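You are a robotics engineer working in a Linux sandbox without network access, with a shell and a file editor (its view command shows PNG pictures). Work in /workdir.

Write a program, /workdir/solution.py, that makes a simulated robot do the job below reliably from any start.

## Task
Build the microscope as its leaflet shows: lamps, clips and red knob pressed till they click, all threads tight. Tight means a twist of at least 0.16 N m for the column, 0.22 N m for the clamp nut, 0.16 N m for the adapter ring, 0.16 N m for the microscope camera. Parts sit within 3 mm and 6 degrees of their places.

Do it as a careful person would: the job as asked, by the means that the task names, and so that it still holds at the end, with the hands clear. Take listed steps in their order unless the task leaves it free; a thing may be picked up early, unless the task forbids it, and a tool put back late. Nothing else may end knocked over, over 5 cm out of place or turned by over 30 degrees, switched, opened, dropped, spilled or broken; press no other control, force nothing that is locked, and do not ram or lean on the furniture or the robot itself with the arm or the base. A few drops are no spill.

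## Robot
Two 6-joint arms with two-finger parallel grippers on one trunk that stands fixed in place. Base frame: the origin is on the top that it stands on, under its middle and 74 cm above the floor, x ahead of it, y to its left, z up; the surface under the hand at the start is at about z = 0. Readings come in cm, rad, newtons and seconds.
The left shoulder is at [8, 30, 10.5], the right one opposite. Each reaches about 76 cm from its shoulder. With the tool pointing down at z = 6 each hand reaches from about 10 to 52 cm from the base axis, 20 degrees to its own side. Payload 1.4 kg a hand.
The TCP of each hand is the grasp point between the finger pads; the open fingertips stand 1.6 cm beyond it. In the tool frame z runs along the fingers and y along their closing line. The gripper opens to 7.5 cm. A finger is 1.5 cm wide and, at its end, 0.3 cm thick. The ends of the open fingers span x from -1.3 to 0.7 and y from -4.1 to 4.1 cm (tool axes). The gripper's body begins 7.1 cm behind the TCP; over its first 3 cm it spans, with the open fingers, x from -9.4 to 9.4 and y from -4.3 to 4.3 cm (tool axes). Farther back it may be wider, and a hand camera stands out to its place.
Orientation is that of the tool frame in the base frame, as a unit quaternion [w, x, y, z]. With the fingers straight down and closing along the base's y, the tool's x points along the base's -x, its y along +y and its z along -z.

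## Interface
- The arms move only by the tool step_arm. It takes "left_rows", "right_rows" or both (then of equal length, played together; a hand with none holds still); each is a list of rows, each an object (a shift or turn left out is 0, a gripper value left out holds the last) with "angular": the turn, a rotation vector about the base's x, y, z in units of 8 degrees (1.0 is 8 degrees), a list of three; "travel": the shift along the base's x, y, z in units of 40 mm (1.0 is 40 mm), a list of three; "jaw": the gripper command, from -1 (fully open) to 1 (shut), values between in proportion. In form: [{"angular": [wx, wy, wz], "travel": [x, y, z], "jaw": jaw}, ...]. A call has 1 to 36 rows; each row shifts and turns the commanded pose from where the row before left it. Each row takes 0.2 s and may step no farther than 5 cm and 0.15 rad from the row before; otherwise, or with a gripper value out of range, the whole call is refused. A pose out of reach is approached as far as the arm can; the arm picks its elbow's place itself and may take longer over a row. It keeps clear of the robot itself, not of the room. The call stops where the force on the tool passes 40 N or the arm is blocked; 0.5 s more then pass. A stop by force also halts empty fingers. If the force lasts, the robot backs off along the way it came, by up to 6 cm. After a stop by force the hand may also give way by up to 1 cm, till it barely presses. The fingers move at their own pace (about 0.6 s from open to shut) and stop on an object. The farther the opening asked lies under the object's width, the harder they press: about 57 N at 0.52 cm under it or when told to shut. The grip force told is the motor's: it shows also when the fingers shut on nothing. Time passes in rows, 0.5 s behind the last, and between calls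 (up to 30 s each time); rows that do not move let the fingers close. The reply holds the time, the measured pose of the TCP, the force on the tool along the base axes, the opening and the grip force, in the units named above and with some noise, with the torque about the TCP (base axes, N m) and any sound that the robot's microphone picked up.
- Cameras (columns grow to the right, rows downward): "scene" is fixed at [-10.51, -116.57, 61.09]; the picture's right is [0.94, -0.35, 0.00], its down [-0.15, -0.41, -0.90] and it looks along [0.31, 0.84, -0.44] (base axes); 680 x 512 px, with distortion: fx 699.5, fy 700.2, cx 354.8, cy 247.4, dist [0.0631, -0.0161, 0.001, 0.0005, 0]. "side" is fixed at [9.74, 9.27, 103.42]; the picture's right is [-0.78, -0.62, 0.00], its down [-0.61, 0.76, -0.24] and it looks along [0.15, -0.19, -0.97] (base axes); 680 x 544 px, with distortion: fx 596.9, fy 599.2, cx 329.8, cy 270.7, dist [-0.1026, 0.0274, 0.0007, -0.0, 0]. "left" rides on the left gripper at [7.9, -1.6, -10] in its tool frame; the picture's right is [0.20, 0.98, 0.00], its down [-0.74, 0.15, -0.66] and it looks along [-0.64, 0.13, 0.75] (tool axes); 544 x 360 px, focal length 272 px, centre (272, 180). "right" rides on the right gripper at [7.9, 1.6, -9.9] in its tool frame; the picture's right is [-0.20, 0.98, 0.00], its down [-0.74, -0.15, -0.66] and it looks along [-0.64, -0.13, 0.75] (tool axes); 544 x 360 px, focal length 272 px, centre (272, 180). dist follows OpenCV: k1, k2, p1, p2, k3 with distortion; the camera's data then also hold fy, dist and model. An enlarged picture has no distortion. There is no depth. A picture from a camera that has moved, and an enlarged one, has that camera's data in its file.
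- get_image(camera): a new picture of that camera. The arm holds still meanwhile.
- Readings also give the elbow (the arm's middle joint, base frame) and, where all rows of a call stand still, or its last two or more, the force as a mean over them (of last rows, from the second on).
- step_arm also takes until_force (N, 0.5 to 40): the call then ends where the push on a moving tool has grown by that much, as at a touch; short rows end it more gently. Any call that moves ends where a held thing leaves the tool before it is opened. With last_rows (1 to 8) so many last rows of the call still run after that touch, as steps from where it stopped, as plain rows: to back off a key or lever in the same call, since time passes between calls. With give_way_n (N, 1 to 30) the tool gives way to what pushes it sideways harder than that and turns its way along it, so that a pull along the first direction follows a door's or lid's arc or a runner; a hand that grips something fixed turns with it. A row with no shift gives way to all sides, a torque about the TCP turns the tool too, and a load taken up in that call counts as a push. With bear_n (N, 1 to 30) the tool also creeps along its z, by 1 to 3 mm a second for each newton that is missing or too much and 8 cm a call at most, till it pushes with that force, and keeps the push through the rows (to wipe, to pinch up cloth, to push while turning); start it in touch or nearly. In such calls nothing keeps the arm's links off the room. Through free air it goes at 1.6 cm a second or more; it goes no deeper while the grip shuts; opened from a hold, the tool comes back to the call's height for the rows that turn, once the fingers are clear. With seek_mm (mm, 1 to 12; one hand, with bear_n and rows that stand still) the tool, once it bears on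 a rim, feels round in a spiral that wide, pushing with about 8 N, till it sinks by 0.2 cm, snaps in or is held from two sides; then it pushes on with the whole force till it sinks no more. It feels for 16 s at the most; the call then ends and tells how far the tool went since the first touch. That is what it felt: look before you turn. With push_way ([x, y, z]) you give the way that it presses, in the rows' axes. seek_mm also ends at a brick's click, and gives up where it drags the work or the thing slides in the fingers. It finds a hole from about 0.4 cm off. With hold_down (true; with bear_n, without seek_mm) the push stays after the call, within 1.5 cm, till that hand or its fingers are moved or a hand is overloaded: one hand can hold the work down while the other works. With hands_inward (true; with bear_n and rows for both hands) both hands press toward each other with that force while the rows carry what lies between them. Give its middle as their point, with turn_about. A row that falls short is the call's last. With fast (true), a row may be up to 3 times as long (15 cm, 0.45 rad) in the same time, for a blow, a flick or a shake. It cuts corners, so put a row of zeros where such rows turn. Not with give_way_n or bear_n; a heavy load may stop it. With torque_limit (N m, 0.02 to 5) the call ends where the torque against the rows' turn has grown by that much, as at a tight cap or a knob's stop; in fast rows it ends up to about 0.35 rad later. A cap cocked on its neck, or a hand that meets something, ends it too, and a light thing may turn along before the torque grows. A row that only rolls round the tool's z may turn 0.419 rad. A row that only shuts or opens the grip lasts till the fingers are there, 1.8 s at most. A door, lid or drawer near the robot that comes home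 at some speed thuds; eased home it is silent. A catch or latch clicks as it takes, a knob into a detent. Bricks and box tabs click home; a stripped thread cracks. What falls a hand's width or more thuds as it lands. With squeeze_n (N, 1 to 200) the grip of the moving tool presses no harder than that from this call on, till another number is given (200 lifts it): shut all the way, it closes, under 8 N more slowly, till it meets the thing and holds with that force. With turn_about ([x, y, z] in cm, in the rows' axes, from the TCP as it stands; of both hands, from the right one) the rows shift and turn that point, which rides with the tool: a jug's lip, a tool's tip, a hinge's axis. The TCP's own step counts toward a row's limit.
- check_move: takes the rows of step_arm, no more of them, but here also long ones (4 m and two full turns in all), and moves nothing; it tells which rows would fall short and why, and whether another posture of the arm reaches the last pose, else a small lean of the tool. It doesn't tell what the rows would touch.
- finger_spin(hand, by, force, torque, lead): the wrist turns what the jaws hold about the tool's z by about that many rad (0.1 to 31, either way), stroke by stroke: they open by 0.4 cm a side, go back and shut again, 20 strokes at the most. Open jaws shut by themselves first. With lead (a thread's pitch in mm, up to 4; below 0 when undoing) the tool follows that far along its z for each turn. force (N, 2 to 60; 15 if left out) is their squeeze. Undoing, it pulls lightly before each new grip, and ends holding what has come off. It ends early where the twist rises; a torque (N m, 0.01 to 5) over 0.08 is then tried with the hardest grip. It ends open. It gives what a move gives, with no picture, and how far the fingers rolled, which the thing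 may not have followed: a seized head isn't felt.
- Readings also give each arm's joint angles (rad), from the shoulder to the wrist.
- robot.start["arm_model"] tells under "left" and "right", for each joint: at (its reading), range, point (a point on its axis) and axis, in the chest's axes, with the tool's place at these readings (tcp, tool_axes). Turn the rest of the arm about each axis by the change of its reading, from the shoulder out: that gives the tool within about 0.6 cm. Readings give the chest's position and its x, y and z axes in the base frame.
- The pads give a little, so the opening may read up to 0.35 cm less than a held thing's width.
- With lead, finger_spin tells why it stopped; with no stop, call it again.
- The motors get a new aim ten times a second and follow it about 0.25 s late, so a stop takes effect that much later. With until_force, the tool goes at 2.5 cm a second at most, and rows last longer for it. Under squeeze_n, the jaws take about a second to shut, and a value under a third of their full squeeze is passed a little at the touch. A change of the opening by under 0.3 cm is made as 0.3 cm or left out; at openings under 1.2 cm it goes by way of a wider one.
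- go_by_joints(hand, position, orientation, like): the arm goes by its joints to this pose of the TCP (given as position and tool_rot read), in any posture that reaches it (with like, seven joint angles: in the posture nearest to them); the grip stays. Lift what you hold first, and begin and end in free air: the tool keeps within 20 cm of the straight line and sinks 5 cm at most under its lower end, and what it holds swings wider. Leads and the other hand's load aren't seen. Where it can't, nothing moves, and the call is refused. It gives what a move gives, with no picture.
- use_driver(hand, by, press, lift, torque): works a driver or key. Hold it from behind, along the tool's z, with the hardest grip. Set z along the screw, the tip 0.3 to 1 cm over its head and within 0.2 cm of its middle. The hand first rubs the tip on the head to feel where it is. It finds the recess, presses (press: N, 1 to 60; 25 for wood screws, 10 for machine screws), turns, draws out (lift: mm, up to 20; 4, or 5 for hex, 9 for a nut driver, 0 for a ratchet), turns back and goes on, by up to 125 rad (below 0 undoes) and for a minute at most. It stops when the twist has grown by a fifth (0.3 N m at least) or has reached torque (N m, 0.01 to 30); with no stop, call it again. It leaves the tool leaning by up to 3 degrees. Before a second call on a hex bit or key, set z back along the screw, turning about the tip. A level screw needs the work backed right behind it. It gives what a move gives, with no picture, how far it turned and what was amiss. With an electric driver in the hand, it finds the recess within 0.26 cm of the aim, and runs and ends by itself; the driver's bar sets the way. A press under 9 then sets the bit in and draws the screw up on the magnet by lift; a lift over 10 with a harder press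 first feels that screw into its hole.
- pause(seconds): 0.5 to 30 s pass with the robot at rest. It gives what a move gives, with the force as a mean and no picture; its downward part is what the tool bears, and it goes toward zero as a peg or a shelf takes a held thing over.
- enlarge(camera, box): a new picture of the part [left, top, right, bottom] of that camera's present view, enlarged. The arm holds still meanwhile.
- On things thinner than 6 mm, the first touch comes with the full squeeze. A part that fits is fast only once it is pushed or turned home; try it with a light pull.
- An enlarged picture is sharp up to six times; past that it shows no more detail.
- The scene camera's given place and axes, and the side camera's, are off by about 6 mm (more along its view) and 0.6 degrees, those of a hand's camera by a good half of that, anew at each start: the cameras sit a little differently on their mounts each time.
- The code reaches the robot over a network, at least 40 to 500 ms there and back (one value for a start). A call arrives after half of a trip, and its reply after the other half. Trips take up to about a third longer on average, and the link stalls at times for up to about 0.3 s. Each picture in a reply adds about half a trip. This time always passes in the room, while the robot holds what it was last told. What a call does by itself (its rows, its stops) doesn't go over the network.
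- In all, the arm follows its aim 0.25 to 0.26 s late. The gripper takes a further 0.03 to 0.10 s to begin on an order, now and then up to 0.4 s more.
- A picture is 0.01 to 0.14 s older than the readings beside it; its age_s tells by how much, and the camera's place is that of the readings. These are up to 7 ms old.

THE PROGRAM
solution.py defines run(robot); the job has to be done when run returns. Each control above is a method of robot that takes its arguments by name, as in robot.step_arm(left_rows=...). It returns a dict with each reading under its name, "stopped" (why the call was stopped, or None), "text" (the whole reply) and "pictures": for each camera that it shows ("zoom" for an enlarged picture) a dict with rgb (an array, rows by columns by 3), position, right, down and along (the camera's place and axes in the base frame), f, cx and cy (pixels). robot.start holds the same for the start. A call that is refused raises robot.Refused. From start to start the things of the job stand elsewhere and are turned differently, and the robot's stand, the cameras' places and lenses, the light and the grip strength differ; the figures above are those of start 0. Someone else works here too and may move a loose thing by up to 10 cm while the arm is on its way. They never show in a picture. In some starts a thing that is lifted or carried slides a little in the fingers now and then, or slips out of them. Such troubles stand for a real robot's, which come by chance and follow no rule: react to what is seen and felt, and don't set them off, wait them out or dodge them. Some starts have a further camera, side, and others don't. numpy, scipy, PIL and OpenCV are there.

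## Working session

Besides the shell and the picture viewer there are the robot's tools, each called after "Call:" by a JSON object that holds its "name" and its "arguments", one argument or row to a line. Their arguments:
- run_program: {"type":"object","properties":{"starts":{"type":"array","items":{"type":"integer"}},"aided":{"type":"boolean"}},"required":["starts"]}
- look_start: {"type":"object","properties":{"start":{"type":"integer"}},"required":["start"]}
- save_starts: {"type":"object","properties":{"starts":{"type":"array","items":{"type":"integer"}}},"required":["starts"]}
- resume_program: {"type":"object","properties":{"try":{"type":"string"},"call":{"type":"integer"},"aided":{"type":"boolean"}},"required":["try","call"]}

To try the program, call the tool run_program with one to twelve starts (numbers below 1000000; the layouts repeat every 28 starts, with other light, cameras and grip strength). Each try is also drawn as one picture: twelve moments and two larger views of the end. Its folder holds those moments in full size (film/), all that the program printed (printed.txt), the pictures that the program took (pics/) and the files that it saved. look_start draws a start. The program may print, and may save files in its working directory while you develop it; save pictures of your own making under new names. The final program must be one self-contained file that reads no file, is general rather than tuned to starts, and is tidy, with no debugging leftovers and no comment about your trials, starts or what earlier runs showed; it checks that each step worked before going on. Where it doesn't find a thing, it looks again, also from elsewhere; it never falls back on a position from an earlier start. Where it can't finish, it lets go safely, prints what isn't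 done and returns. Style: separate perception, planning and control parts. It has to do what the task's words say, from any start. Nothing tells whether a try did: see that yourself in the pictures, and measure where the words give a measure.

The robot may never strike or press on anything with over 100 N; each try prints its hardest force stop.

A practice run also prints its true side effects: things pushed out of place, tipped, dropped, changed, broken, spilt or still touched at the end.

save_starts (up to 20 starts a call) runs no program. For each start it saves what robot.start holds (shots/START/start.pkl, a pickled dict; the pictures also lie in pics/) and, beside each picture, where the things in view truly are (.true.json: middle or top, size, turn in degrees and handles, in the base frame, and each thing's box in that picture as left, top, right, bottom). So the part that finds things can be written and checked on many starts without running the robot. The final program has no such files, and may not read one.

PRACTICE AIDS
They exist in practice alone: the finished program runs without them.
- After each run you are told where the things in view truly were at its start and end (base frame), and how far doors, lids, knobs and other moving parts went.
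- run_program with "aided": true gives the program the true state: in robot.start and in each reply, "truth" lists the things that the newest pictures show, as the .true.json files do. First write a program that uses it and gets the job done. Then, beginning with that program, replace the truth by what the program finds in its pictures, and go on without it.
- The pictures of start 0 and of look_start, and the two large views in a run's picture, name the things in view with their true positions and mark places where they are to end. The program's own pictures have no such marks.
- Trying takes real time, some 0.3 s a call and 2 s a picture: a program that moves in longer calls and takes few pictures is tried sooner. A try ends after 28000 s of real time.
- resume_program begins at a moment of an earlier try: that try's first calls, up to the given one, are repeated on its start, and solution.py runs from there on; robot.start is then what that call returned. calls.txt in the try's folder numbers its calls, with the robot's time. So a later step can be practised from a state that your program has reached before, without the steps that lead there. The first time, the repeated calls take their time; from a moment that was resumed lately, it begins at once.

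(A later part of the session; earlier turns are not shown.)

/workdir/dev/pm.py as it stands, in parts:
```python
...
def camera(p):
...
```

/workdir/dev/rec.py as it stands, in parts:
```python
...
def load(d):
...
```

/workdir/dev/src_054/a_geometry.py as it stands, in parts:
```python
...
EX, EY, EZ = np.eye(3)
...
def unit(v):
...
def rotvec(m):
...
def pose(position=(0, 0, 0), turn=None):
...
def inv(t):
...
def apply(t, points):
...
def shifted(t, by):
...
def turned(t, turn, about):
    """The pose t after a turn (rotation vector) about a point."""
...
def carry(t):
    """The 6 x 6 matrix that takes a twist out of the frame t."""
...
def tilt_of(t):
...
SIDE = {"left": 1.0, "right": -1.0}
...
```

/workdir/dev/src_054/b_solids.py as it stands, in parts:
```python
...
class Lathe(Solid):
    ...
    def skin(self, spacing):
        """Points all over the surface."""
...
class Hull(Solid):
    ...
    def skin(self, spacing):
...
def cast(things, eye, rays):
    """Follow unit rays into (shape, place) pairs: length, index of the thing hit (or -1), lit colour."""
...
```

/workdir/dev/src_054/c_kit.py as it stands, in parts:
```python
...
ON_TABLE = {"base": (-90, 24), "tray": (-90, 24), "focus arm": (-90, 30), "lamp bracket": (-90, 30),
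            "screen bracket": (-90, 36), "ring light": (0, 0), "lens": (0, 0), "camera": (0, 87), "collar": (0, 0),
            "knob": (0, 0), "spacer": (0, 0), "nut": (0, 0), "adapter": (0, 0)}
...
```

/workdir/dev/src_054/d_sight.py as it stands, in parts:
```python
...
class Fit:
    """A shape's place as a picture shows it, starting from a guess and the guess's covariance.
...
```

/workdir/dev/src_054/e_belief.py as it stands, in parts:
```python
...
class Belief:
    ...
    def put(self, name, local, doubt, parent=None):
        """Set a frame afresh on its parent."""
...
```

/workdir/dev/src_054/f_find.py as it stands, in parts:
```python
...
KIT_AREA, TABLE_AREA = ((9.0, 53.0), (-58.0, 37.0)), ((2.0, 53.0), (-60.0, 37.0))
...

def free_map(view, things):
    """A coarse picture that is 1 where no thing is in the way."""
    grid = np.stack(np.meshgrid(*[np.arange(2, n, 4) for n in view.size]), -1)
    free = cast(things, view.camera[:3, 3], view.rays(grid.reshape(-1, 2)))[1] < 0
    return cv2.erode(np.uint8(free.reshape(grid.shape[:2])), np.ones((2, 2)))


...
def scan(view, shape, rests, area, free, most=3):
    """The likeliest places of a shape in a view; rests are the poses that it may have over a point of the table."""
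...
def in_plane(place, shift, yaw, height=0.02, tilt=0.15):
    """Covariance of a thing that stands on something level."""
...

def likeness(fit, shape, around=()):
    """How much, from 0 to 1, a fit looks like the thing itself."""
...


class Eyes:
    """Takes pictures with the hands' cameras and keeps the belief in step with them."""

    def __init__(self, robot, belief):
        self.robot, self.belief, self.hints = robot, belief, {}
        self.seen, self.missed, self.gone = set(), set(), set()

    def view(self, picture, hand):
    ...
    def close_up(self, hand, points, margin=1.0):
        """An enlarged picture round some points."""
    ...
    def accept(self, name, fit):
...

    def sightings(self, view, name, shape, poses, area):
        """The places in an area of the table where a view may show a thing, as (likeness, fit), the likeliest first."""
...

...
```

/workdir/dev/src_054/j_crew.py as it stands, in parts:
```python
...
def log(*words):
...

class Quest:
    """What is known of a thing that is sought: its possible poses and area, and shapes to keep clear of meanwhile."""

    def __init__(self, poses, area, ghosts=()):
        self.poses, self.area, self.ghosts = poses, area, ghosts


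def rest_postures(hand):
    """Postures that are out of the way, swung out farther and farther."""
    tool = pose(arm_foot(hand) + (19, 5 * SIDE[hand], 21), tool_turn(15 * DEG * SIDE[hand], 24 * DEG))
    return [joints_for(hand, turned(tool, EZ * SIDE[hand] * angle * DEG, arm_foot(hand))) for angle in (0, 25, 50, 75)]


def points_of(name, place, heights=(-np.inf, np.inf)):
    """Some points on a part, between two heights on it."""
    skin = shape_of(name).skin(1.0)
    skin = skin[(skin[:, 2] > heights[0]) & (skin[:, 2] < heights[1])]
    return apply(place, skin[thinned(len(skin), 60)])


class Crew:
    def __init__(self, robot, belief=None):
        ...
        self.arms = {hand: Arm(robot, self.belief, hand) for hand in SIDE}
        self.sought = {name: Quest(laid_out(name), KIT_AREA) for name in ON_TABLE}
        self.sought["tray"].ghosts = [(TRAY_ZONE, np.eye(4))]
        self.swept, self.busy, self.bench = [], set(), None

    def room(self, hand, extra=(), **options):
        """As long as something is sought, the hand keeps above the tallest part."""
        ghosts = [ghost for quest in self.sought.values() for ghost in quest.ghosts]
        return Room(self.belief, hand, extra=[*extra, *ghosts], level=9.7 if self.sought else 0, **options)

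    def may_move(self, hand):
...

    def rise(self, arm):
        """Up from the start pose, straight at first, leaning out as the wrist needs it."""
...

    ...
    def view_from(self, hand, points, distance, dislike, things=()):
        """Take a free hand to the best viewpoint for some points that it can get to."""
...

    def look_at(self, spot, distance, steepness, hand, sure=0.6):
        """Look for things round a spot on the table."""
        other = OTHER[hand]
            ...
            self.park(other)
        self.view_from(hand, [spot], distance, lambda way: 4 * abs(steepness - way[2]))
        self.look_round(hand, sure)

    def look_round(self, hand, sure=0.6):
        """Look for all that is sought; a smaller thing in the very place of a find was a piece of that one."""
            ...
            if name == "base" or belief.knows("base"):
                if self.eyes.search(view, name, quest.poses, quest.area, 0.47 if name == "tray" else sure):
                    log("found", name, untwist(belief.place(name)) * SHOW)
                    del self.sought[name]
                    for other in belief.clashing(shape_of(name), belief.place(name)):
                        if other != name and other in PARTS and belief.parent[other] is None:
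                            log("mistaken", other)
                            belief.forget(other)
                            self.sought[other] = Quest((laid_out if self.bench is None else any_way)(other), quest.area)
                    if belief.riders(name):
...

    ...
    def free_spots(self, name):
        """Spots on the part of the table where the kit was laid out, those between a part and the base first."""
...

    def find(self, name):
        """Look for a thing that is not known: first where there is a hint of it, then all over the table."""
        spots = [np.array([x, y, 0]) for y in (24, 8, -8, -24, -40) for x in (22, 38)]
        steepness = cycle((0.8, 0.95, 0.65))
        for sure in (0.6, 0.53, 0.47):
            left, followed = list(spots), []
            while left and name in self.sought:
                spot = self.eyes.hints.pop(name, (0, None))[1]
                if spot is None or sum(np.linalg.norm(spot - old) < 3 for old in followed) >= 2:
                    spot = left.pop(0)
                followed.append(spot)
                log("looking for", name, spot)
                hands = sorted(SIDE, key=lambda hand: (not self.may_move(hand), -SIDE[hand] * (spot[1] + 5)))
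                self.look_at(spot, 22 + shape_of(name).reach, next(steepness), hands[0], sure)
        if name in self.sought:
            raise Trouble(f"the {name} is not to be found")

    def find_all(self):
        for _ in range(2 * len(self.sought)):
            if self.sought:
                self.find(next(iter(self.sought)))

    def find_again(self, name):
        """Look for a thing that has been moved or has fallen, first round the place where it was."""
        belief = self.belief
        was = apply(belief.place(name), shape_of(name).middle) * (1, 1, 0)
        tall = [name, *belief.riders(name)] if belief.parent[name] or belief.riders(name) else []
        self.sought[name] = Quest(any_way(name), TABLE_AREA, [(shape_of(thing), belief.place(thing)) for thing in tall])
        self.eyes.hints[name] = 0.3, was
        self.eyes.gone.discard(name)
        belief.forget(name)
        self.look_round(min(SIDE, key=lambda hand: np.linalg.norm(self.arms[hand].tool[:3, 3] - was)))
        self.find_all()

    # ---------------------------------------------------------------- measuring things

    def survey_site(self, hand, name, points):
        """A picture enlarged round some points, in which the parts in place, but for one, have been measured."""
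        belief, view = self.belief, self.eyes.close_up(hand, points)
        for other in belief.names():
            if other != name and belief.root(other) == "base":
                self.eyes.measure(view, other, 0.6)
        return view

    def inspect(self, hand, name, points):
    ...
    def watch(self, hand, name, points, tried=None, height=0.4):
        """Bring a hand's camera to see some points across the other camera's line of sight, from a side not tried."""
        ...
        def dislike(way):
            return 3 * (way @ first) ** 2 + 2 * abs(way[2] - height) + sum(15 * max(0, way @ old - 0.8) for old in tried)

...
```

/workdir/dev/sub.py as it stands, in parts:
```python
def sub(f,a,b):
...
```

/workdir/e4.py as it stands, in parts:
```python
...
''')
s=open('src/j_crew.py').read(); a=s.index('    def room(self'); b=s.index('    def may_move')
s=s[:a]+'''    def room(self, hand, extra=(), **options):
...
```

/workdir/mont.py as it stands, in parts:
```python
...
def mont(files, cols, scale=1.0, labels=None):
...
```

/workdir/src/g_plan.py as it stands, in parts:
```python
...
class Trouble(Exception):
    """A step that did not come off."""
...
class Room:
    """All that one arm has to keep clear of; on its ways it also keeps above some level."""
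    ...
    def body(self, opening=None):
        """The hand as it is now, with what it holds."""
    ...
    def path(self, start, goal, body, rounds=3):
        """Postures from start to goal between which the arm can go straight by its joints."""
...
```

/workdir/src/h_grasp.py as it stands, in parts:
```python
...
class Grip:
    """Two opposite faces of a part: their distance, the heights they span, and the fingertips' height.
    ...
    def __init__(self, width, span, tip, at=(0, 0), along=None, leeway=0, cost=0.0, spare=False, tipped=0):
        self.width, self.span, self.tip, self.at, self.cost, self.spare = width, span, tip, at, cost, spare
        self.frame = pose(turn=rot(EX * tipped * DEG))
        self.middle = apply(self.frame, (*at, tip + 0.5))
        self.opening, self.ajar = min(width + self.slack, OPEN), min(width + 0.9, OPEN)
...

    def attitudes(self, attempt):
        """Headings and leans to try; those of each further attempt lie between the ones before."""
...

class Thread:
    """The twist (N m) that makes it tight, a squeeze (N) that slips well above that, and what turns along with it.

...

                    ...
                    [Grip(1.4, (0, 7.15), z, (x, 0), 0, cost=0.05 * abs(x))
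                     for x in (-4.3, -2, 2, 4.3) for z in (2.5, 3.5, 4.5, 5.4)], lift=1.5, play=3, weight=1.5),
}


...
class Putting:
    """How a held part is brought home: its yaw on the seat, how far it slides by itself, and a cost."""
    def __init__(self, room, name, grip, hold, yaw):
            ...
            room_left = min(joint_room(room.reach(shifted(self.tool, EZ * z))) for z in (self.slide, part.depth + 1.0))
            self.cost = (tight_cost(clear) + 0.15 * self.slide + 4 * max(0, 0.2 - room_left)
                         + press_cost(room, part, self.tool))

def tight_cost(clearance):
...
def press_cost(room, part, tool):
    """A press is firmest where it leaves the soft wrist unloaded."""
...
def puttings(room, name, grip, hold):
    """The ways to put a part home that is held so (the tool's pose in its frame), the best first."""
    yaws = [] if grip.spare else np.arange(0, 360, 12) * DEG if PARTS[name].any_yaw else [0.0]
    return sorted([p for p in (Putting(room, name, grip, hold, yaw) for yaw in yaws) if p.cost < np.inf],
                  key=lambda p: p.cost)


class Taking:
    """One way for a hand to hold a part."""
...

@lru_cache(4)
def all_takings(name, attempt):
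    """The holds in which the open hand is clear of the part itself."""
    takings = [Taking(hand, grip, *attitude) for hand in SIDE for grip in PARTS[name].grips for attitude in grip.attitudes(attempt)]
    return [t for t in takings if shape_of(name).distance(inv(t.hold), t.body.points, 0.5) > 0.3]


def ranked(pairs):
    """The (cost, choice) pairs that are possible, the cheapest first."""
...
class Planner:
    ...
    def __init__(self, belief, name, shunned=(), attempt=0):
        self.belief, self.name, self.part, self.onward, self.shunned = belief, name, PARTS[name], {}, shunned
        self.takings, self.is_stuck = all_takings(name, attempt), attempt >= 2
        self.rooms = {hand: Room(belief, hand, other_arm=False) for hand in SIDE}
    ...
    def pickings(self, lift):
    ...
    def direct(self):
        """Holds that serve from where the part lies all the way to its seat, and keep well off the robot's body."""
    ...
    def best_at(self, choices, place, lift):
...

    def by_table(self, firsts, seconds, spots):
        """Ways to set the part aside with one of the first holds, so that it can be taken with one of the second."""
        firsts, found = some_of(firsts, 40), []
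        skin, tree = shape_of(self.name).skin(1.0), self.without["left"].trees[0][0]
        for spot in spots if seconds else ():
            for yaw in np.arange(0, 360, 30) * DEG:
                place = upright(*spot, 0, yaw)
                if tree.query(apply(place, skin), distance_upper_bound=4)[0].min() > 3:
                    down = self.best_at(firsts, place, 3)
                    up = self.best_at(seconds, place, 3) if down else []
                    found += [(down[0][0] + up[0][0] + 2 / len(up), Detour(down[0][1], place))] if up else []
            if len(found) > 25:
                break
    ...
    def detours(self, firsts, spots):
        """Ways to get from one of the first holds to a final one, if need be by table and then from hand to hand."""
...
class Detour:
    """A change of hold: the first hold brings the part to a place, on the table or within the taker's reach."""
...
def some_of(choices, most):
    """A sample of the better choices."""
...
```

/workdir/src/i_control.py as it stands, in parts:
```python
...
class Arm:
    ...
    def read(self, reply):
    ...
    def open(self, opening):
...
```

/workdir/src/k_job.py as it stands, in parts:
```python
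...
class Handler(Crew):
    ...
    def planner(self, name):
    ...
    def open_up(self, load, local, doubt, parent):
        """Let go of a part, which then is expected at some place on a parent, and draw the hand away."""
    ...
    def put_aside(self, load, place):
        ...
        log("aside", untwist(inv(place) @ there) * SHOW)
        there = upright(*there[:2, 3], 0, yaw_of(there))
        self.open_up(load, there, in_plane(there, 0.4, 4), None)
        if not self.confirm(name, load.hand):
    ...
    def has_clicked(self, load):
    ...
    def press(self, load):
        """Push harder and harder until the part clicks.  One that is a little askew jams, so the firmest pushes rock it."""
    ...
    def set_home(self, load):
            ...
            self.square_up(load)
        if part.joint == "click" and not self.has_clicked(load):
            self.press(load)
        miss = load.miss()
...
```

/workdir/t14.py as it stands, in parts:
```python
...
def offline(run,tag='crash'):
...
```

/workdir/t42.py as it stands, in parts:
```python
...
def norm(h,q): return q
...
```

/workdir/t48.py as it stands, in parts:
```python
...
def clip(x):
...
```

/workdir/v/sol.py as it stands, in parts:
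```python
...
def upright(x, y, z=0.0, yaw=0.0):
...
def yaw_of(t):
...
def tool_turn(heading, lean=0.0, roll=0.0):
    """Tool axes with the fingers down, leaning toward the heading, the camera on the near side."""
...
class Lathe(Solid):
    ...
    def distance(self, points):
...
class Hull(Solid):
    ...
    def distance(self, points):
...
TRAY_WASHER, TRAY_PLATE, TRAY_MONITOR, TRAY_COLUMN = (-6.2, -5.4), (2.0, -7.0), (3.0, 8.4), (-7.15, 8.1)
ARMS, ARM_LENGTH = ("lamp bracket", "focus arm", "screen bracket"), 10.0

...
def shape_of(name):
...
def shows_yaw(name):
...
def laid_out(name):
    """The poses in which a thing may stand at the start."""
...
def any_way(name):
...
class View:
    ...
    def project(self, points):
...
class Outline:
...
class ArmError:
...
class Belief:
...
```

View /workdir/v/a.png

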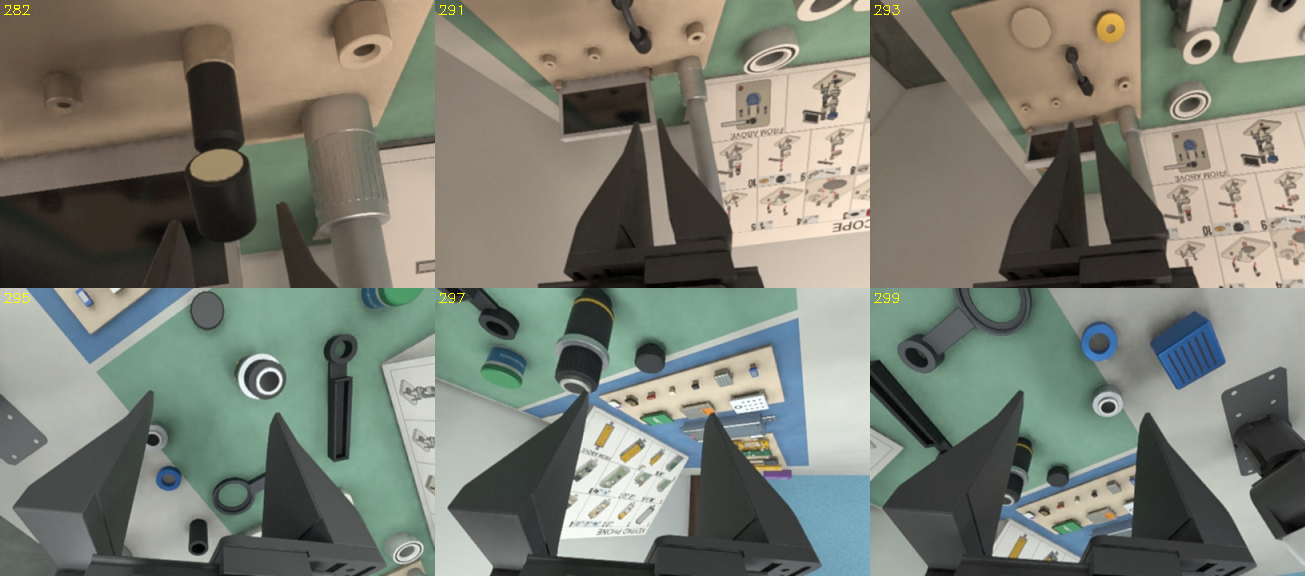

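```bash
cd /workdir && cp -r src dev/src_054b && python - <<'E'
import sys; sys.path.insert(0,'dev')
from sub import sub
sub('c','''ARMS, ARM_LENGTH =''','''FLOORS = {"tray": (9.5, 10, 0.6), "base": (8, 11, 2.0)}
ARMS, ARM_LENGTH =''')
sub('f','''def free_map(view, things):
    """A coarse picture that is 1 where no thing is in the way."""
    grid = np.stack(np.meshgrid(*[np.arange(2, n, 4) for n in view.size]), -1)
    free = cast(things, view.camera[:3, 3], view.rays(grid.reshape(-1, 2)))[1] < 0
    return cv2.erode(np.uint8(free.reshape(grid.shape[:2])), np.ones((2, 2)))
''','''def free_map(view, things, highest):
    """A coarse picture that is 1 where no thing is in the way that is higher than some level."""
    grid = np.stack(np.meshgrid(*[np.arange(2, n, 4) for n in view.size]), -1)
    rays = view.rays(grid.reshape(-1, 2))
    length, which, colour = cast(things, view.camera[:3, 3], rays)
    is_floor = (view.camera[2, 3] + np.minimum(length, 1e3) * rays[:, 2] < highest) & (colour.max(1) > 90)
    return cv2.erode(np.uint8(((which < 0) | is_floor).reshape(grid.shape[:2])), np.ones((2, 2)))
''')
sub('f','''def likeness(fit, shape, around=()):''','''def resting(rest, seen):
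    """A pose of rest, shifted and turned on its level to where the thing was seen."""
    return shifted(turned(rest, EZ * rotvec(seen @ inv(rest))[2], rest[:3, 3]), (seen - rest)[:3, 3] * (1, 1, 0))


def likeness(fit, shape, around=()):''')
sub('f','''        self.robot, self.belief, self.hints = robot, belief, {}''','''        self.robot, self.belief = robot, belief''')
s=open('src/f_find.py').read()
i=s.index('    def sightings(self, view, name')
s=s[:i]+'''    def landed(self, place, middle, eye):
        """A place on the table, moved along the line of sight onto the tray or the base if one of them is there."""
        belief, middle = self.belief, apply(place, middle)
        for floor, (*size, level) in FLOORS.items():
            lift = (eye - middle) * level / (eye - middle)[2]
            if belief.knows(floor) and (np.abs(apply(inv(belief.place(floor)), middle + lift)[:2]) < size).all():
                return shifted(place, lift)
        return place

    def sightings(self, view, name, shape, quest):
        """The places where a view may show a thing, as (likeness, fit), the likeliest first."""
        belief, eye, others, found = self.belief, view.hand + " eye", self.belief.things(), []
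        view.camera = belief.place(eye)
        free = free_map(view, view.hidden_by + others, 2.4 if quest.has_fallen else -np.inf)
        for rests in quest.poses:
            for place in scan(view, shape, rests, quest.area, free):
                place = self.landed(place, shape.middle, view.camera[:3, 3]) if quest.has_fallen else place
                if all(shape_of(other).reach < shape.reach or quest.has_fallen and other in FLOORS
                       for other in belief.clashing(shape, place)):
                    belief.put(name, place, quest.doubt(shape, place, 0.1 * shape.reach + 0.2, 4))
                    fit = Fit(view, shape, place, belief.doubt(name, eye), others)
                    fit.rest, fit.doubt, fit.odds = place, belief.doubt(name, eye), 0.88 if tilt_of(place) > 0.3 else 1.0
                    found.append((fit.odds * likeness(fit, shape, others), fit))
                    belief.forget(name)
        return sorted(found, key=lambda sighting: -sighting[0])

    def closer_look(self, view, shape, sightings):
        """The best of the sightings round the first one as an enlarged picture shows them: likeness, old fit and new fit."""
        belief, (best, first), found = self.belief, sightings[0], []
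        others = belief.things([name for name in belief.clashing(shape, first.place) if shape_of(name).reach < shape.reach])
        close = self.close_up(view.hand, apply(first.place, shape.skin(1.0)), 1.5)
        for merit, rival in sightings[:6]:
            if merit > 0.6 * best and np.linalg.norm(apply(rival.place, shape.middle) - apply(first.place, shape.middle)) < 2:
                fit = Fit(close, shape, rival.place, rival.doubt / 10, others)
                found.append((rival.odds * likeness(fit, shape, others), rival, fit))
        return max(found, key=lambda sighting: sighting[0])

    def search(self, view, name, quest, sure):
        """Look for a thing in a view.  An unsure sighting is kept as a hint, and two fair ones make a find."""
        belief, shape = self.belief, self.belief.with_fittings(name)
        sightings = self.sightings(view, name, shape, quest)
        if not sightings or sightings[0][0] < 0.3:
            return False
        merit, first, fit = self.closer_look(view, shape, sightings)
        spot = apply(fit.place, shape.middle)
        log("sighting", name, fit.view.n, sightings[0][0], merit, fit.share, fit.place[:2, 3], fit.place[2, 3], -fit.place[2, :3])
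        earlier = max([old for old, there in quest.hints if np.linalg.norm(there - spot) < 1.5], default=0)
        if merit < sure and min(merit, earlier) < max(sure - 0.13, 0.44):
            quest.hints += [(merit, spot)] * bool(merit > 0.3)
            return False
        place = resting(first.rest, fit.place)
        belief.put(name, place, quest.doubt(shape, place, 5, 8))
        self.accept(name, fit)
        return True
'''
s=s.replace('''class Eyes:''','''class Quest:
    """What is known of a thing that is sought: how and where it may lie, and shapes to keep clear of meanwhile.

    Hints are (likeness, spot) pairs."""

    def __init__(self, name, as_laid_out, ghosts=(), hints=()):
        self.poses, self.area = (laid_out(name), KIT_AREA) if as_laid_out else (any_way(name), TABLE_AREA)
        self.has_fallen, self.ghosts, self.hints = name in PLACED and not as_laid_out, ghosts, list(hints)

    def doubt(self, shape, place, shift, yaw):
        """Unless it stands on the table, a thing may lean on something."""
        if not self.has_fallen or tilt_of(place) + abs(place[2, 3]) < 0.05:
            return in_plane(place, shift, yaw)
        about = carry(pose(shape.middle))
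        return about @ in_plane(place, shift, yaw, 0.3, 7) @ about.T


class Eyes:''')
s=s.replace("name in PLACED and not as_laid_out","name not in FLOORS and not as_laid_out")
open('src/f_find.py','w').write(s)

sub('j','''class Quest:
    """What is known of a thing that is sought: its possible poses and area, and shapes to keep clear of meanwhile."""

    def __init__(self, poses, area, ghosts=()):
        self.poses, self.area, self.ghosts = poses, area, ghosts


''','')
sub('j','''        self.sought = {name: Quest(laid_out(name), KIT_AREA) for name in ON_TABLE}''','''        self.sought = {name: Quest(name, True) for name in ON_TABLE}''')
sub('j','''    def look_at(self, spot, distance, steepness, hand, sure=0.6):
        """Look for things round a spot on the table."""''','''    def look_at(self, spot, distance, steepness, hand, sure=0.6, tried=()):
        """Look for things round a spot on the table, from another side than those tried."""''')
sub('j','''        self.view_from(hand, [spot], distance, lambda way: 4 * abs(steepness - way[2]))''','''        self.view_from(hand, [spot], distance, lambda way: 4 * abs(steepness - way[2]) + staleness(way, tried) / 2)''')
sub('j','''            return 3 * (way @ first) ** 2 + 2 * abs(way[2] - height) + sum(15 * max(0, way @ old - 0.8) for old in tried)''','''            return 3 * (way @ first) ** 2 + 2 * abs(way[2] - height) + staleness(way, tried)''')
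sub('j','''def points_of(name''','''def staleness(way, tried):
    """How much a direction of view is like those tried."""
    return sum(15 * max(0, way @ old - 0.8) for old in tried)


def points_of(name''')
sub('j','''self.eyes.search(view, name, quest.poses, quest.area, 0.47 if name == "tray" else sure):''','''self.eyes.search(view, name, quest, 0.47 if name == "tray" else sure):''')
sub('j','''                            self.sought[other] = Quest((laid_out if self.bench is None else any_way)(other), quest.area)''','''                            self.sought[other] = Quest(other, self.bench is None)''')
sub('j','''                        if other != name and other in PARTS and belief.parent[other] is None:''','''                        if other in PARTS and belief.parent[other] is None and shape_of(other).reach < shape_of(name).reach:''')
s=open('src/j_crew.py').read()
i=s.index('    def find(self, name):'); j=s.index('    def find_all(self):')
s=s[:i]+'''    def find(self, name):
        """Look for a thing that is not known: from several sides where there are hints of it, and all over the table."""
        quest, steepness, looks = self.sought[name], cycle((0.8, 0.95, 0.65)), []

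        def sides_tried(spot):
            return [way for old, way in looks if np.linalg.norm(spot - old) < 3]

        for sweep, (sure, shift) in enumerate(((0.6, 0), (0.53, -6), (0.47, 4))):
            spots, followed = [np.array([x + shift, y - shift, 0]) for y in (24, 8, -8, -24, -40) for x in (22, 38)], 0
            while spots and name in self.sought:
                hints = [spot for _, spot in sorted(quest.hints, key=lambda hint: -hint[0]) if len(sides_tried(spot)) < 3 + sweep]
                spot, followed = (hints[0], followed + 1) if hints and followed < 7 else (spots.pop(0), followed)
                log("looking for", name, spot)
                hand = min(SIDE, key=lambda hand: (not self.may_move(hand), -SIDE[hand] * (spot[1] + 5)))
                self.look_at(spot, 22 + shape_of(name).reach, next(steepness), hand, sure, sides_tried(spot))
                looks.append((spot, unit(self.belief.place(hand + " eye")[:3, 3] - spot)))
        if name in self.sought:
            raise Trouble(f"the {name} is not to be found")

'''+s[j:]
open('src/j_crew.py','w').write(s)
sub('j','''        self.sought[name] = Quest(any_way(name), TABLE_AREA, [(shape_of(thing), belief.place(thing)) for thing in tall])
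        self.eyes.hints[name] = 0.3, was
''','''        self.sought[name] = Quest(name, False, [(shape_of(thing), belief.place(thing)) for thing in tall], [(0.43, was)])
''')
E
grep -n "def tilt_of" -A3 src/a_geometry.py; grep -n "def cast" -A28 src/b_solids.py; grep -n "^WOOD\|^BLACK\|WHITE =\|WHITE,.*=" src/*.py; sed -n 1,58p src/d_sight.py
```

```text
100:def tilt_of(t):
101-    return np.arccos(np.clip(t[2, 2], -1, 1))
102-
103-
210:def cast(things, eye, rays):
211-    """Follow unit rays into (shape, place) pairs: length, index of the thing hit (or -1), lit colour."""
212-    length, which, colour = np.full(len(rays), np.inf), np.full(len(rays), -1), np.zeros((len(rays), 3))
213-
214-    def toward(middle, reach, among):
215-        offset = middle - eye
216-        slack = offset @ offset - reach * reach
217-        return among if slack <= 0 else among[rays[among] @ offset > np.sqrt(slack)]
218-
219-    for index, (shape, place) in enumerate(things):
220-        bundle = toward(apply(place, shape.middle), shape.reach, np.arange(len(rays)))
221-        for solid in shape.solids if len(bundle) else ():
222-            some = toward(apply(place, solid.middle), solid.reach, bundle)
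223-            if len(some):
224-                frame = place @ solid.frame
225-                t, normal, paint = solid.hit(apply(inv(frame), eye), rays[some] @ frame[:3, :3])
226-                nearer = t < length[some]
227-                light = 0.62 + 0.38 * (normal[nearer] @ frame[2, :3])
228-                some = some[nearer]
229-                length[some], which[some], colour[some] = t[nearer], index, paint[nearer] * light[:, None]
230-    return length, which, colour
231-
232-
233-def share_seen(eye, points, things):
234-    """The part of some points that no thing hides from an eye."""
235-    depth = np.linalg.norm(points - eye, axis=1)
236-    return (cast(things, eye, (points - eye) / depth[:, None])[0] > depth - 0.3).mean()
src/b_solids.py:8:BLACK, SLATE, WHITE, STEEL = (58, 58, 58), (78, 80, 84), (222, 217, 203), (178, 180, 178)
src/c_kit.py:48:                               (1.5, 0)], WHITE, paint={3: BLACK})),
from c_kit import *

# =====================================================================================
# Perception, part 1: pictures, and shapes fitted to their edges.
# =====================================================================================


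class View:
    """One picture of a hand's camera."""

    def __init__(self, picture, hand, camera, hidden_by=()):
        self.rgb, self.hand, self.camera, self.hidden_by = picture["rgb"], hand, camera, list(hidden_by)
        self.f, self.centre = float(picture["f"]), np.array([picture["cx"], picture["cy"]]) - 0.5
        self.size = np.array(self.rgb.shape[1::-1])
        self.tone = cv2.GaussianBlur(np.log(self.rgb.astype(np.float32) + 25), (0, 0), 0.8)
        self.level = cv2.GaussianBlur(self.rgb.astype(np.float32) / 255, (0, 0), 0.7)

    def reduced(self, times):
        small = cv2.resize(self.rgb, None, fx=1 / times, fy=1 / times, interpolation=cv2.INTER_AREA)
        cx, cy = (self.centre + 0.5) / times
        return View(dict(rgb=small, f=self.f / times, cx=cx, cy=cy), self.hand, self.camera, self.hidden_by)

    def project(self, points):
        c = apply(inv(self.camera), points)
        return self.centre + self.f * c[..., :2] / np.maximum(c[..., 2:], 1e-3)

    def rays(self, pixels):
        return unit(np.c_[(pixels - self.centre) / self.f, np.ones(len(pixels))]) @ self.camera[:3, :3].T

    def inside(self, pixels, margin=2):
        return ((pixels > margin) & (pixels < self.size - 1 - margin)).all(-1)

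    def sample(self, pixels, image=None):
        image = self.tone if image is None else image
        flat = pixels.reshape(-1, 2).astype(np.float32)
        padded = np.vstack([flat, np.zeros((-len(flat) % 1024 or 1024, 2), np.float32)]).reshape(-1, 1024, 2)
        values = cv2.remap(image, padded, None, cv2.INTER_LINEAR, borderMode=cv2.BORDER_REPLICATE)
        return values.reshape(padded.size // 2, -1)[:len(flat)].reshape(*pixels.shape[:-1], values[0, 0].size)

    def motion(self, place, points):
        """How the pixels of a thing's points move with a twist of the thing: (point, 2, 6)."""
        local = inv(self.camera) @ place
        c = apply(local, points)
        slope = np.zeros((len(c), 2, 3))
        slope[:, 0, 0] = slope[:, 1, 1] = 1
        slope[:, :, 2] = -c[:, :2] / c[:, 2:]
        slope = (slope * self.f / c[:, 2, None, None]) @ local[:3, :3]
        return np.concatenate([slope, np.cross(points[:, None], slope)], axis=2)

    def pixel_size(self, point):
        """The length that a pixel spans at a point."""
        return max(apply(inv(self.camera), point)[2], 5.0) / self.f


class Outline:
    """The edges of a shape that should show in a view, with the colour step expected at each."""

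    def __init__(self, view, shape, place, around=(), most=300, rim_only=False):
```

```bash
cd /workdir && cat dev/rec.py | head -40; cat > t69.py <<'E'
from t14 import *
from rec import load
from mont import mont
b,B=offline('054.53','trouble285'); d='runs/054_start53'
B.hang('lamp 2',None); B.forget('lamp 2'); b.load=None
ims=[];labs=[]
for n,name,kw,r in load(d):
    for h in SIDE:
        if n>=285 and h+'_joint angles' in r: B.read_joints(h,np.delete(r[h+'_joint angles'],2)); B.opening[h]=float(np.clip(r[h+'_finger_gap'],0,7.5))
    if name=='get_image' and n in(291,293,310,312,314,316):
        h=kw['camera']; p=dict(r['pictures'][h]); im=cv2.imread(glob.glob(f'{d}/im/{n:04d}_*')[0]); p['rgb']=im[...,::-1].copy()
        v=b.eyes.view(p,h); b.eyes.measure_all(v); t=time.time()
        S=b.eyes.sightings(v,'lamp 2',shape_of('lamp 2'),Quest('lamp 2',False))
        print(n,'%.1fs'%(time.time()-t))
        for m,f in S[:4]: print('   %.2f %.2f'%(m,f.share),apply(f.place,shape_of('lamp').middle),-f.place[2,:3],-f.rest[2,:3])
        if S:
            f=S[0][1]; o=Outline(v,shape_of('lamp'),f.place); px=v.project(apply(f.place,o.points)); c=px.mean(0); x,y=np.clip(c-(68,45),0,PICTURE-(136,90)).astype(int)
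            z=cv2.resize(im[y:y+90,x:x+136],(544,360),interpolation=cv2.INTER_CUBIC)
            for q in (px-(x,y)+.5)*4: cv2.circle(z,tuple(q.astype(int).tolist()),1,(0,255,0),-1)
            ims.append(z); labs.append(str(n))
cv2.imwrite('v/a.png',mont(ims,3,.7,labs))
E
python t69.py
```

```text
"""dev only: record every call"""
import pickle, time, numpy as np, cv2, os
class Rec:
    def __init__(s, robot):
        s._r=robot; s.start=robot.start; s.Refused=robot.Refused; s.f=open('rec.pkl','wb'); s.n=0
        os.makedirs('im',exist_ok=True); s._save('start',{},robot.start)
    def _save(s,name,kw,r):
        d=dict(r); d['pictures']={}
        for c,p in r.get('pictures',{}).items():
            p=dict(p); fn=f'im/{s.n:04d}_{c}.jpg'; cv2.imwrite(fn,p.pop('rgb')[:,:,::-1],[cv2.IMWRITE_JPEG_QUALITY,98,cv2.IMWRITE_JPEG_SAMPLING_FACTOR,cv2.IMWRITE_JPEG_SAMPLING_FACTOR_444]); p['file']=fn; d['pictures'][c]=p
        pickle.dump((s.n,name,kw,d),s.f); s.f.flush(); s.n+=1
    def note(s,**kw):
        pickle.dump((s.n,'note',kw,{}),s.f); s.f.flush()
    def __getattr__(s,name):
        f=getattr(s._r,name)
        def g(**kw):
            r=f(**kw); s._save(name,kw,r); return r
        return g
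def load(d):
    out=[]
    with open(d+'/rec.pkl','rb') as f:
        while True:
            try: e=pickle.load(f)
            except EOFError: break
            for p in e[3].get('pictures',{}).values(): p['file']=d+'/'+p['file']
            out.append(e)
    return out
def pic(p):
    p=dict(p); p['rgb']=cv2.imread(p['file'])[:,:,::-1].copy(); return p
291 4.4s
   0.27 0.54 [ 35.67 -44.98   1.67] [ 0.46 -0.69 -0.56] [ 0.57 -0.72 -0.4 ]
   0.27 0.50 [ 44.89 -31.39   1.16] [ 0.03 -0.89 -0.46] [-0.01 -0.91 -0.42]
   0.26 0.51 [ 44.67 -31.16   1.18] [ 0.51 -0.75 -0.42] [ 0.57 -0.72 -0.4 ]
   0.25 0.52 [ 36.96 -45.18   1.43] [-0.   -0.94 -0.34] [-0.01 -0.91 -0.42]
293 5.8s
   0.58 0.94 [ 36.42 -44.79   1.7 ] [-0.11 -0.96 -0.27] [-0.01 -0.91 -0.42]
   0.36 0.55 [ 35.42 -27.1    1.  ] [ 0.56 -0.69 -0.46] [ 0.57 -0.72 -0.4 ]
   0.33 0.44 [ 36.16 -44.85   1.54] [-0.11 -0.89 -0.45] [-0.01 -0.91 -0.42]
   0.25 0.48 [ 46.72 -28.98   1.05] [ 0.58 -0.7  -0.43] [ 0.57 -0.72 -0.4 ]
310 9.5s
   0.39 0.63 [ 43.06 -31.27   0.73] [ 0.97  0.03 -0.23] [ 1. -0. -0.]
   0.25 0.45 [ 24.79 -25.53   0.92] [ 0.04 -0.89 -0.45] [-0.01 -0.91 -0.42]
   0.22 0.41 [ 23.37 -25.46   1.  ] [-0.02 -0.92 -0.38] [-0.01 -0.91 -0.42]
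   0.20 0.36 [ 31.   -25.35   3.08] [ 0.48 -0.72 -0.5 ] [ 0.57 -0.72 -0.4 ]
312 7.9s
   0.49 0.80 [ 36.59 -45.28   1.76] [-0.09 -0.97 -0.22] [-0.01 -0.91 -0.42]
   0.47 0.78 [ 36.59 -45.59   1.6 ] [-0.07 -0.95 -0.31] [-0.01 -0.91 -0.42]
   0.41 0.69 [ 36.79 -45.14   1.61] [ 0.57 -0.78 -0.24] [ 0.57 -0.72 -0.4 ]
   0.34 0.53 [ 37.75 -46.17   1.15] [ 1.    0.01 -0.02] [ 1. -0. -0.]
314 8.8s
   0.43 0.69 [ 35.15 -26.71   1.07] [ 0.66 -0.65 -0.38] [ 0.57 -0.72 -0.4 ]
   0.33 0.48 [ 23.29 -25.61   1.08] [ 0.61 -0.73 -0.29] [ 0.57 -0.72 -0.4 ]
   0.30 0.50 [ 25.91 -25.77   1.11] [ 0.65 -0.68 -0.34] [ 0.57 -0.72 -0.4 ]
   0.23 0.39 [ 34.91 -26.83   0.98] [-0.05 -0.92 -0.4 ] [-0.01 -0.91 -0.42]
316 6.3s
   0.45 0.87 [ 35.72 -44.88   1.52] [ 0.06 -0.91 -0.41] [-0.01 -0.91 -0.42]
   0.35 0.68 [ 35.77 -44.44   1.68] [ 0.55 -0.75 -0.37] [ 0.57 -0.72 -0.4 ]
   0.33 0.64 [ 36.45 -44.89   1.59] [ 0.61 -0.73 -0.32] [ 0.57 -0.72 -0.4 ]
   0.21 0.32 [  8.1  -36.24   0.63] [-0.98  0.11 -0.18] [-1. -0. -0.]
```

View /workdir/v/a.png

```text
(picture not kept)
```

```bash
cd /workdir && python - <<'E'
import sys; sys.path.insert(0,'dev')
from sub import sub
sub('f','''    Hints are (likeness, spot) pairs."""''','''    Hints are (likeness, spot) pairs, and mistakes are places where a second look did not bear it out."""''')
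sub('f','''        self.has_fallen, self.ghosts, self.hints = name not in FLOORS and not as_laid_out, ghosts, list(hints)
''','''        self.has_fallen, self.ghosts, self.hints, self.mistakes = name not in FLOORS and not as_laid_out, ghosts, list(hints), []

    def odds(self, place):
        repeats = sum(np.less(gap(place, old), (1.2, 0.4)).all() for old in self.mistakes)
        return (0.88 if tilt_of(place) > 0.3 else 1.0) * 0.75 ** repeats
''')
sub('f','''        if not self.has_fallen or tilt_of(place) + abs(place[2, 3]) < 0.05:''','''        if not self.has_fallen or is_standing(place):''')
sub('f','in_plane(place, shift, yaw, 0.3, 7)','in_plane(place, shift, yaw, 0.4, 11)')
sub('f','''belief.doubt(name, eye), 0.88 if tilt_of(place) > 0.3 else 1.0''','''belief.doubt(name, eye), quest.odds(fit.place)''')
sub('f','''def resting(rest, seen):''','''def is_standing(place):
    return tilt_of(place) < 0.03 and abs(place[2, 3]) < 0.25


def resting(rest, seen):''')
s=open('src/j_crew.py').read()
i=s.index('    def find_again(self, name):'); j=s.index('    # ---------------------------------------------------------------- measuring things')
s=s[:i]+'''    def find_again(self, name):
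        """Look for a thing that has been moved or has fallen, first round the place where it was."""
        belief = self.belief
        was = apply(belief.place(name), shape_of(name).middle) * (1, 1, 0)
        tall = [name, *belief.riders(name)] if belief.parent[name] or belief.riders(name) else []
        quest = self.sought[name] = Quest(name, False, [(shape_of(thing), belief.place(thing)) for thing in tall], [(0.43, was)])
        self.eyes.gone.discard(name)
        belief.forget(name)
        self.look_round(min(SIDE, key=lambda hand: np.linalg.norm(self.arms[hand].tool[:3, 3] - was)))
        self.find_all()

    def size_up(self, name):
        """Whether further views bear out a thing that was found lying; they also tell how it leans."""
        points, tried, sound = points_of(name, self.belief.place(name)), [], []
        while sum(sound) < 2 and len(sound) < 4:
            hand = self.free_hand(points[0])
            self.watch(hand, name, points, tried, 0.75)
            sound.append(self.eyes.measure(self.eyes.close_up(hand, points), name, 0.72).sound)
        log("sized up", name, sound, self.belief.place(name)[:3, 3], -self.belief.place(name)[2, :3])
        return sum(sound) == 2

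'''+s[j:]
s=s.replace("        quest = self.sought[name] = Quest(name, False, [(shape_of(thing)","        self.sought[name] = Quest(name, False, [(shape_of(thing)")
open('src/j_crew.py','w').write(s)
sub('j','''                hand = min(SIDE, key=lambda hand: (not self.may_move(hand), -SIDE[hand] * (spot[1] + 5)))
''','''                hand = self.free_hand(spot)
''')
sub('j','''    def rise(self, arm):''','''    def free_hand(self, spot):
        return min(SIDE, key=lambda hand: (not self.may_move(hand), -SIDE[hand] * (spot[1] + 5)))

    def rise(self, arm):''')
sub('j','''        for _ in range(2 * len(self.sought)):
            if self.sought:
                self.find(next(iter(self.sought)))
''','''        for _ in range(2 * len(self.sought) + 5):
            if self.sought:
                self.find(next(iter(self.sought)))
            while self.unproven:
                name, quest = next(iter(self.unproven.items()))
                if self.belief.knows(name) and not self.size_up(name):
                    quest.mistakes.append(self.belief.place(name))
                    self.belief.forget(name)
                    self.sought[name] = quest
                del self.unproven[name]
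        if self.sought:
            raise Trouble(f"the {next(iter(self.sought))} is not to be made out")
''')
sub('j','''                    del self.sought[name]
''','''                    del self.sought[name]
                    if quest.has_fallen and not is_standing(belief.place(name)):
                        self.unproven[name] = quest
''')
sub('j','''        self.swept, self.busy, self.bench = [], set(), None''','''        self.unproven, self.swept, self.busy, self.bench = {}, [], set(), None''')
sub('j','''        ghosts = [ghost for quest in self.sought.values() for ghost in quest.ghosts]
        return Room(self.belief, hand, extra=[*extra, *ghosts], level=9.7 if self.sought else 0, **options)''','''        quests = [*self.sought.values(), *self.unproven.values()]
        ghosts = [ghost for quest in quests for ghost in quest.ghosts]
        return Room(self.belief, hand, extra=[*extra, *ghosts], level=9.7 if quests else 0, **options)''')

# ---- holds on lying parts
sub('h','''class Thread:''','''class Sidelong(Grip):
    """An ordinary grip made for a part that is not upright: the fingertips reach only a little past its axis."""

    leans = np.r_[-139:-40:7, 41:140:7] * DEG

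    def __init__(self, grip):
        height = np.clip(grip.tip + 0.6, grip.span[0] + 0.4, grip.span[1] - 0.3)
        super().__init__(grip.width, grip.span, height - 0.5, grip.at, None if grip.width < 1.2 else grip.along, cost=0.5)

    def tool(self, heading, lean):
        turn = tool_turn(heading, lean)
        pad = PAD @ turn.T
        beyond = pad @ unit(turn[:, 2] * (1, 1, 0))
        touching = pad[np.abs(beyond.max() - min(0.33 * self.width, 1.0) - beyond) < 0.08]
        return pose(self.middle - touching.mean(0), turn)


class Thread:''')
sub('h','''        self.frame = pose(turn=rot(EX * tipped * DEG))
''','''        self.along, self.frame = along, pose(turn=rot(EX * tipped * DEG))
''')
sub('h','''                     for x in (-4.3, -2, 2, 4.3) for z in (2.5, 3.5, 4.5, 5.4)], lift=1.5, play=3, weight=1.5),''','''                     for x in (-4.3, -2, 2, 4.3) for z in (2.5, 3.5, 4.5, 5.4)]
                    + [Grip(7.15, (-0.7, 0.7), -0.35, (x, side * 3.575), 0, spare=True, tipped=side * 90)
                       for x in (-3.5, 0, 3.5) for side in (-1, 1)], lift=1.5, play=3, weight=1.5),''')
sub('h','''@lru_cache(4)
def all_takings(name, attempt):
    """The holds in which the open hand is clear of the part itself."""
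    takings = [Taking(hand, grip, *attitude) for hand in SIDE for grip in PARTS[name].grips for attitude in grip.attitudes(attempt)]
    return [t for t in takings if shape_of(name).distance(inv(t.hold), t.body.points, 0.5) > 0.3]
''','''@lru_cache(4)
def all_takings(name, attempt, is_lying):
    """The holds in which the open hand is clear of the part itself."""
    grips = PARTS[name].grips + [Sidelong(grip) for grip in PARTS[name].grips if is_lying and not grip.spare]
    takings = [Taking(hand, grip, *attitude) for hand in SIDE for grip in grips for attitude in grip.attitudes(attempt)]
    return [t for t in takings
            if shape_of(name).distance(inv(t.hold), t.body.points, 0.5) > min(0.3, 0.3 * (t.grip.opening - t.grip.width))]
''')
sub('h','''        self.takings, self.is_stuck = all_takings(name, attempt), attempt >= 2''','''        self.is_stuck, self.tilt = attempt >= 2, tilt_of(belief.place(name))
        self.takings = all_takings(name, attempt, self.tilt > 0.7)''')
sub('h','''    yaws = [] if grip.spare else np.arange(0, 360, 12) * DEG if PARTS[name].any_yaw else [0.0]
    return sorted([p for p in (Putting(room, name, grip, hold, yaw) for yaw in yaws) if p.cost < np.inf],
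                  key=lambda p: p.cost)
''','''    part = PARTS[name]
    yaws = [] if grip.spare else range(0, 360, 12) if part.any_yaw else range(-48, 49, 16) if is_makeshift(part, grip) else [0]
    return sorted([p for p in (Putting(room, name, grip, hold, yaw * DEG) for yaw in yaws) if p.cost < np.inf],
                  key=lambda p: p.cost)


def is_makeshift(part, grip):
    """Whether a grip only gets a part into its socket, to be taken again for turning it true and pressing it."""
    return part.joint == "click" and isinstance(grip, Sidelong)
''')
sub('h','''            self.cost = (tight_cost(clear) + 0.15 * self.slide + 4 * max(0, 0.2 - room_left)
                         + press_cost(room, part, self.tool))''','''            self.cost = (tight_cost(clear) + 0.15 * self.slide + 4 * max(0, 0.2 - room_left)
                         + (abs(yaw) * shows_yaw(name) if is_makeshift(part, grip) else press_cost(room, part, self.tool)))''')
sub('h','''    def by_table(self, firsts, seconds, spots):
        """Ways to set the part aside with one of the first holds, so that it can be taken with one of the second."""
        firsts, found = some_of(firsts, 40), []
        skin, tree = shape_of(self.name).skin(1.0), self.without["left"].trees[0][0]
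        for spot in spots if seconds else ():
            for yaw in np.arange(0, 360, 30) * DEG:
                place = upright(*spot, 0, yaw)
                if tree.query(apply(place, skin), distance_upper_bound=4)[0].min() > 3:
                    down = self.best_at(firsts, place, 3)
                    up = self.best_at(seconds, place, 3) if down else []
                    found += [(down[0][0] + up[0][0] + 2 / len(up), Detour(down[0][1], place))] if up else []
''','''    def rests(self):
        """The ways to set the part aside: upright if it can stand, and on its side if that is how it is."""
        rests, up = [poses[0] for poses in any_way(self.name)], self.belief.place(self.name)[2, :3]
        lying = sorted([rest for rest in rests if 0.7 < tilt_of(rest) < 1.9], key=lambda rest: -rest[2, :3] @ up)
        return [rest for rest in rests if is_standing(rest)] + lying[:int(self.tilt > 0.7)]

    def by_table(self, firsts, seconds, spots):
        """Ways to set the part aside with one of the first holds, so that it can be taken with one of the second."""
        firsts, found, rests = some_of(firsts, 40), [], self.rests()
        skin, tree = shape_of(self.name).skin(1.0), self.without["left"].trees[0][0]
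        for spot in spots if seconds else ():
            for rest, yaw in product(rests, np.arange(0, 360, 30) * DEG):
                place = upright(*spot, 0, yaw) @ rest
                if tree.query(apply(place, skin), distance_upper_bound=4)[0].min() > 3:
                    down = self.best_at(firsts, place, 3)
                    up = self.best_at(seconds, place, 3) if down else []
                    cost = down[0][0] + up[0][0] + 2 / len(up) + 0.5 * tilt_of(rest) if up else np.inf
                    found += [(cost, Detour(down[0][1], place))] if up else []
''')
sub('k','''        there = upright(*there[:2, 3], 0, yaw_of(there))
        self.open_up(load, there, in_plane(there, 0.4, 4), None)''','''        there = resting(place, there)
        self.open_up(load, there, in_plane(there, 0.4, 4, *(() if is_standing(there) else (0.1, 5))), None)''')
sub('k','''        if part.joint == "click" and not self.has_clicked(load):
            self.press(load)''','''        if part.joint == "click" and not self.has_clicked(load) and not is_makeshift(part, load.grip):
            self.press(load)''')
E
cat > t70.py <<'E'
"""offline: can a fallen part be taken and got home?  python t70.py PART [N]"""
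from t14 import *
import sys
name=sys.argv[1]; N=int(sys.argv[2]) if len(sys.argv)>2 else 3; sides=[int(a) for a in sys.argv[3:]]
order=list(PARTS); prev=order[order.index(name)-1] if name!='knob' else 'knob'
rng=np.random.default_rng(1)
for k,rests in enumerate(any_way(name)):
    if sides and k not in sides or is_standing(rests[0]): continue
    res=[]
    for i in range(N):
        b,B=offline('054.%d'%(31,33,36,37,38)[i%5],prev)
        src=B.place(name)[:2,3]; dst=B.place('base')[:2,3]
        for _ in range(200):
            xy=src+rng.uniform(0,.5)*(dst-src)+rng.normal(0,3,2); B.forget(name)
            p=upright(*xy,0,rng.uniform(0,6.28))@rests[0]; p=b.eyes.landed(p,shape_of(name).middle,np.r_[xy,100])
            sk=apply(p,shape_of(name).skin(0.5))
            if all(s.distance(pl,sk,1)>-0.05 for s,pl in B.things()) and 14<xy[0]<46: break
        B.put(name,p,spread(.05,.5)); t=time.time(); pl=b.planner(name)
        pk=pl.pickings(PARTS[name].lift+1.5); d=pl.direct()
        if d: res.append('D%d(%.1f)'%(len(d),d[0][0]))
        elif not pk: res.append('NOPICK')
        else:
            w=pl.detours(pk,b.free_spots(name)); res.append(('hand' if w[0][1].taker else 'table%d'%(tilt_of(w[0][1].place)/DEG))+'(%.1f)'%w[0][0] if w else 'NOWAY%d'%len(pk))
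        res[-1]+=':%ds'%(time.time()-t)
    print(name,k,(-rests[0][2,:3]).round(2),' '.join(res),flush=True)
E
(timeout 560 python t70.py "lamp 2" 4 > v/o1.txt 2>&1; ) & (timeout 560 python t70.py "clip 1" 3 > v/o2.txt 2>&1 ) ; wait; cat v/o1.txt v/o2.txt
```

```text
lamp 2 0 [-0.01 -0.91 -0.42] NOPICK:4s D1(3.0):1s NOWAY4:3s NOPICK:1s
lamp 2 1 [ 0.57 -0.72 -0.4 ] NOWAY30:4s NOWAY12:3s NOWAY7:2s NOPICK:0s
lamp 2 2 [-1. -0. -0.] NOWAY7:3s NOPICK:0s NOPICK:0s NOWAY7:3s
lamp 2 3 [ 1. -0. -0.] NOWAY1:3s NOWAY1:3s NOPICK:0s NOPICK:1s
clip 1 0 [-0.   -0.14 -0.99] NOPICK:3s NOPICK:0s D9(1.2):0s
clip 1 1 [ 0.    0.87 -0.49] D10(2.0):1s NOPICK:0s D2(2.3):0s
clip 1 2 [ 1.   -0.05 -0.  ] NOPICK:0s NOPICK:0s NOPICK:0s
clip 1 3 [-1.   -0.05 -0.  ] NOPICK:0s NOPICK:0s NOPICK:0s
clip 1 4 [-0.  1. -0.] NOWAY10:5s NOPICK:0s NOWAY2:3s
clip 1 5 [ 0.27 -0.31  0.91] NOPICK:0s NOPICK:0s NOPICK:0s
clip 1 6 [-0.27 -0.31  0.91] NOPICK:0s NOPICK:0s NOPICK:0s
```

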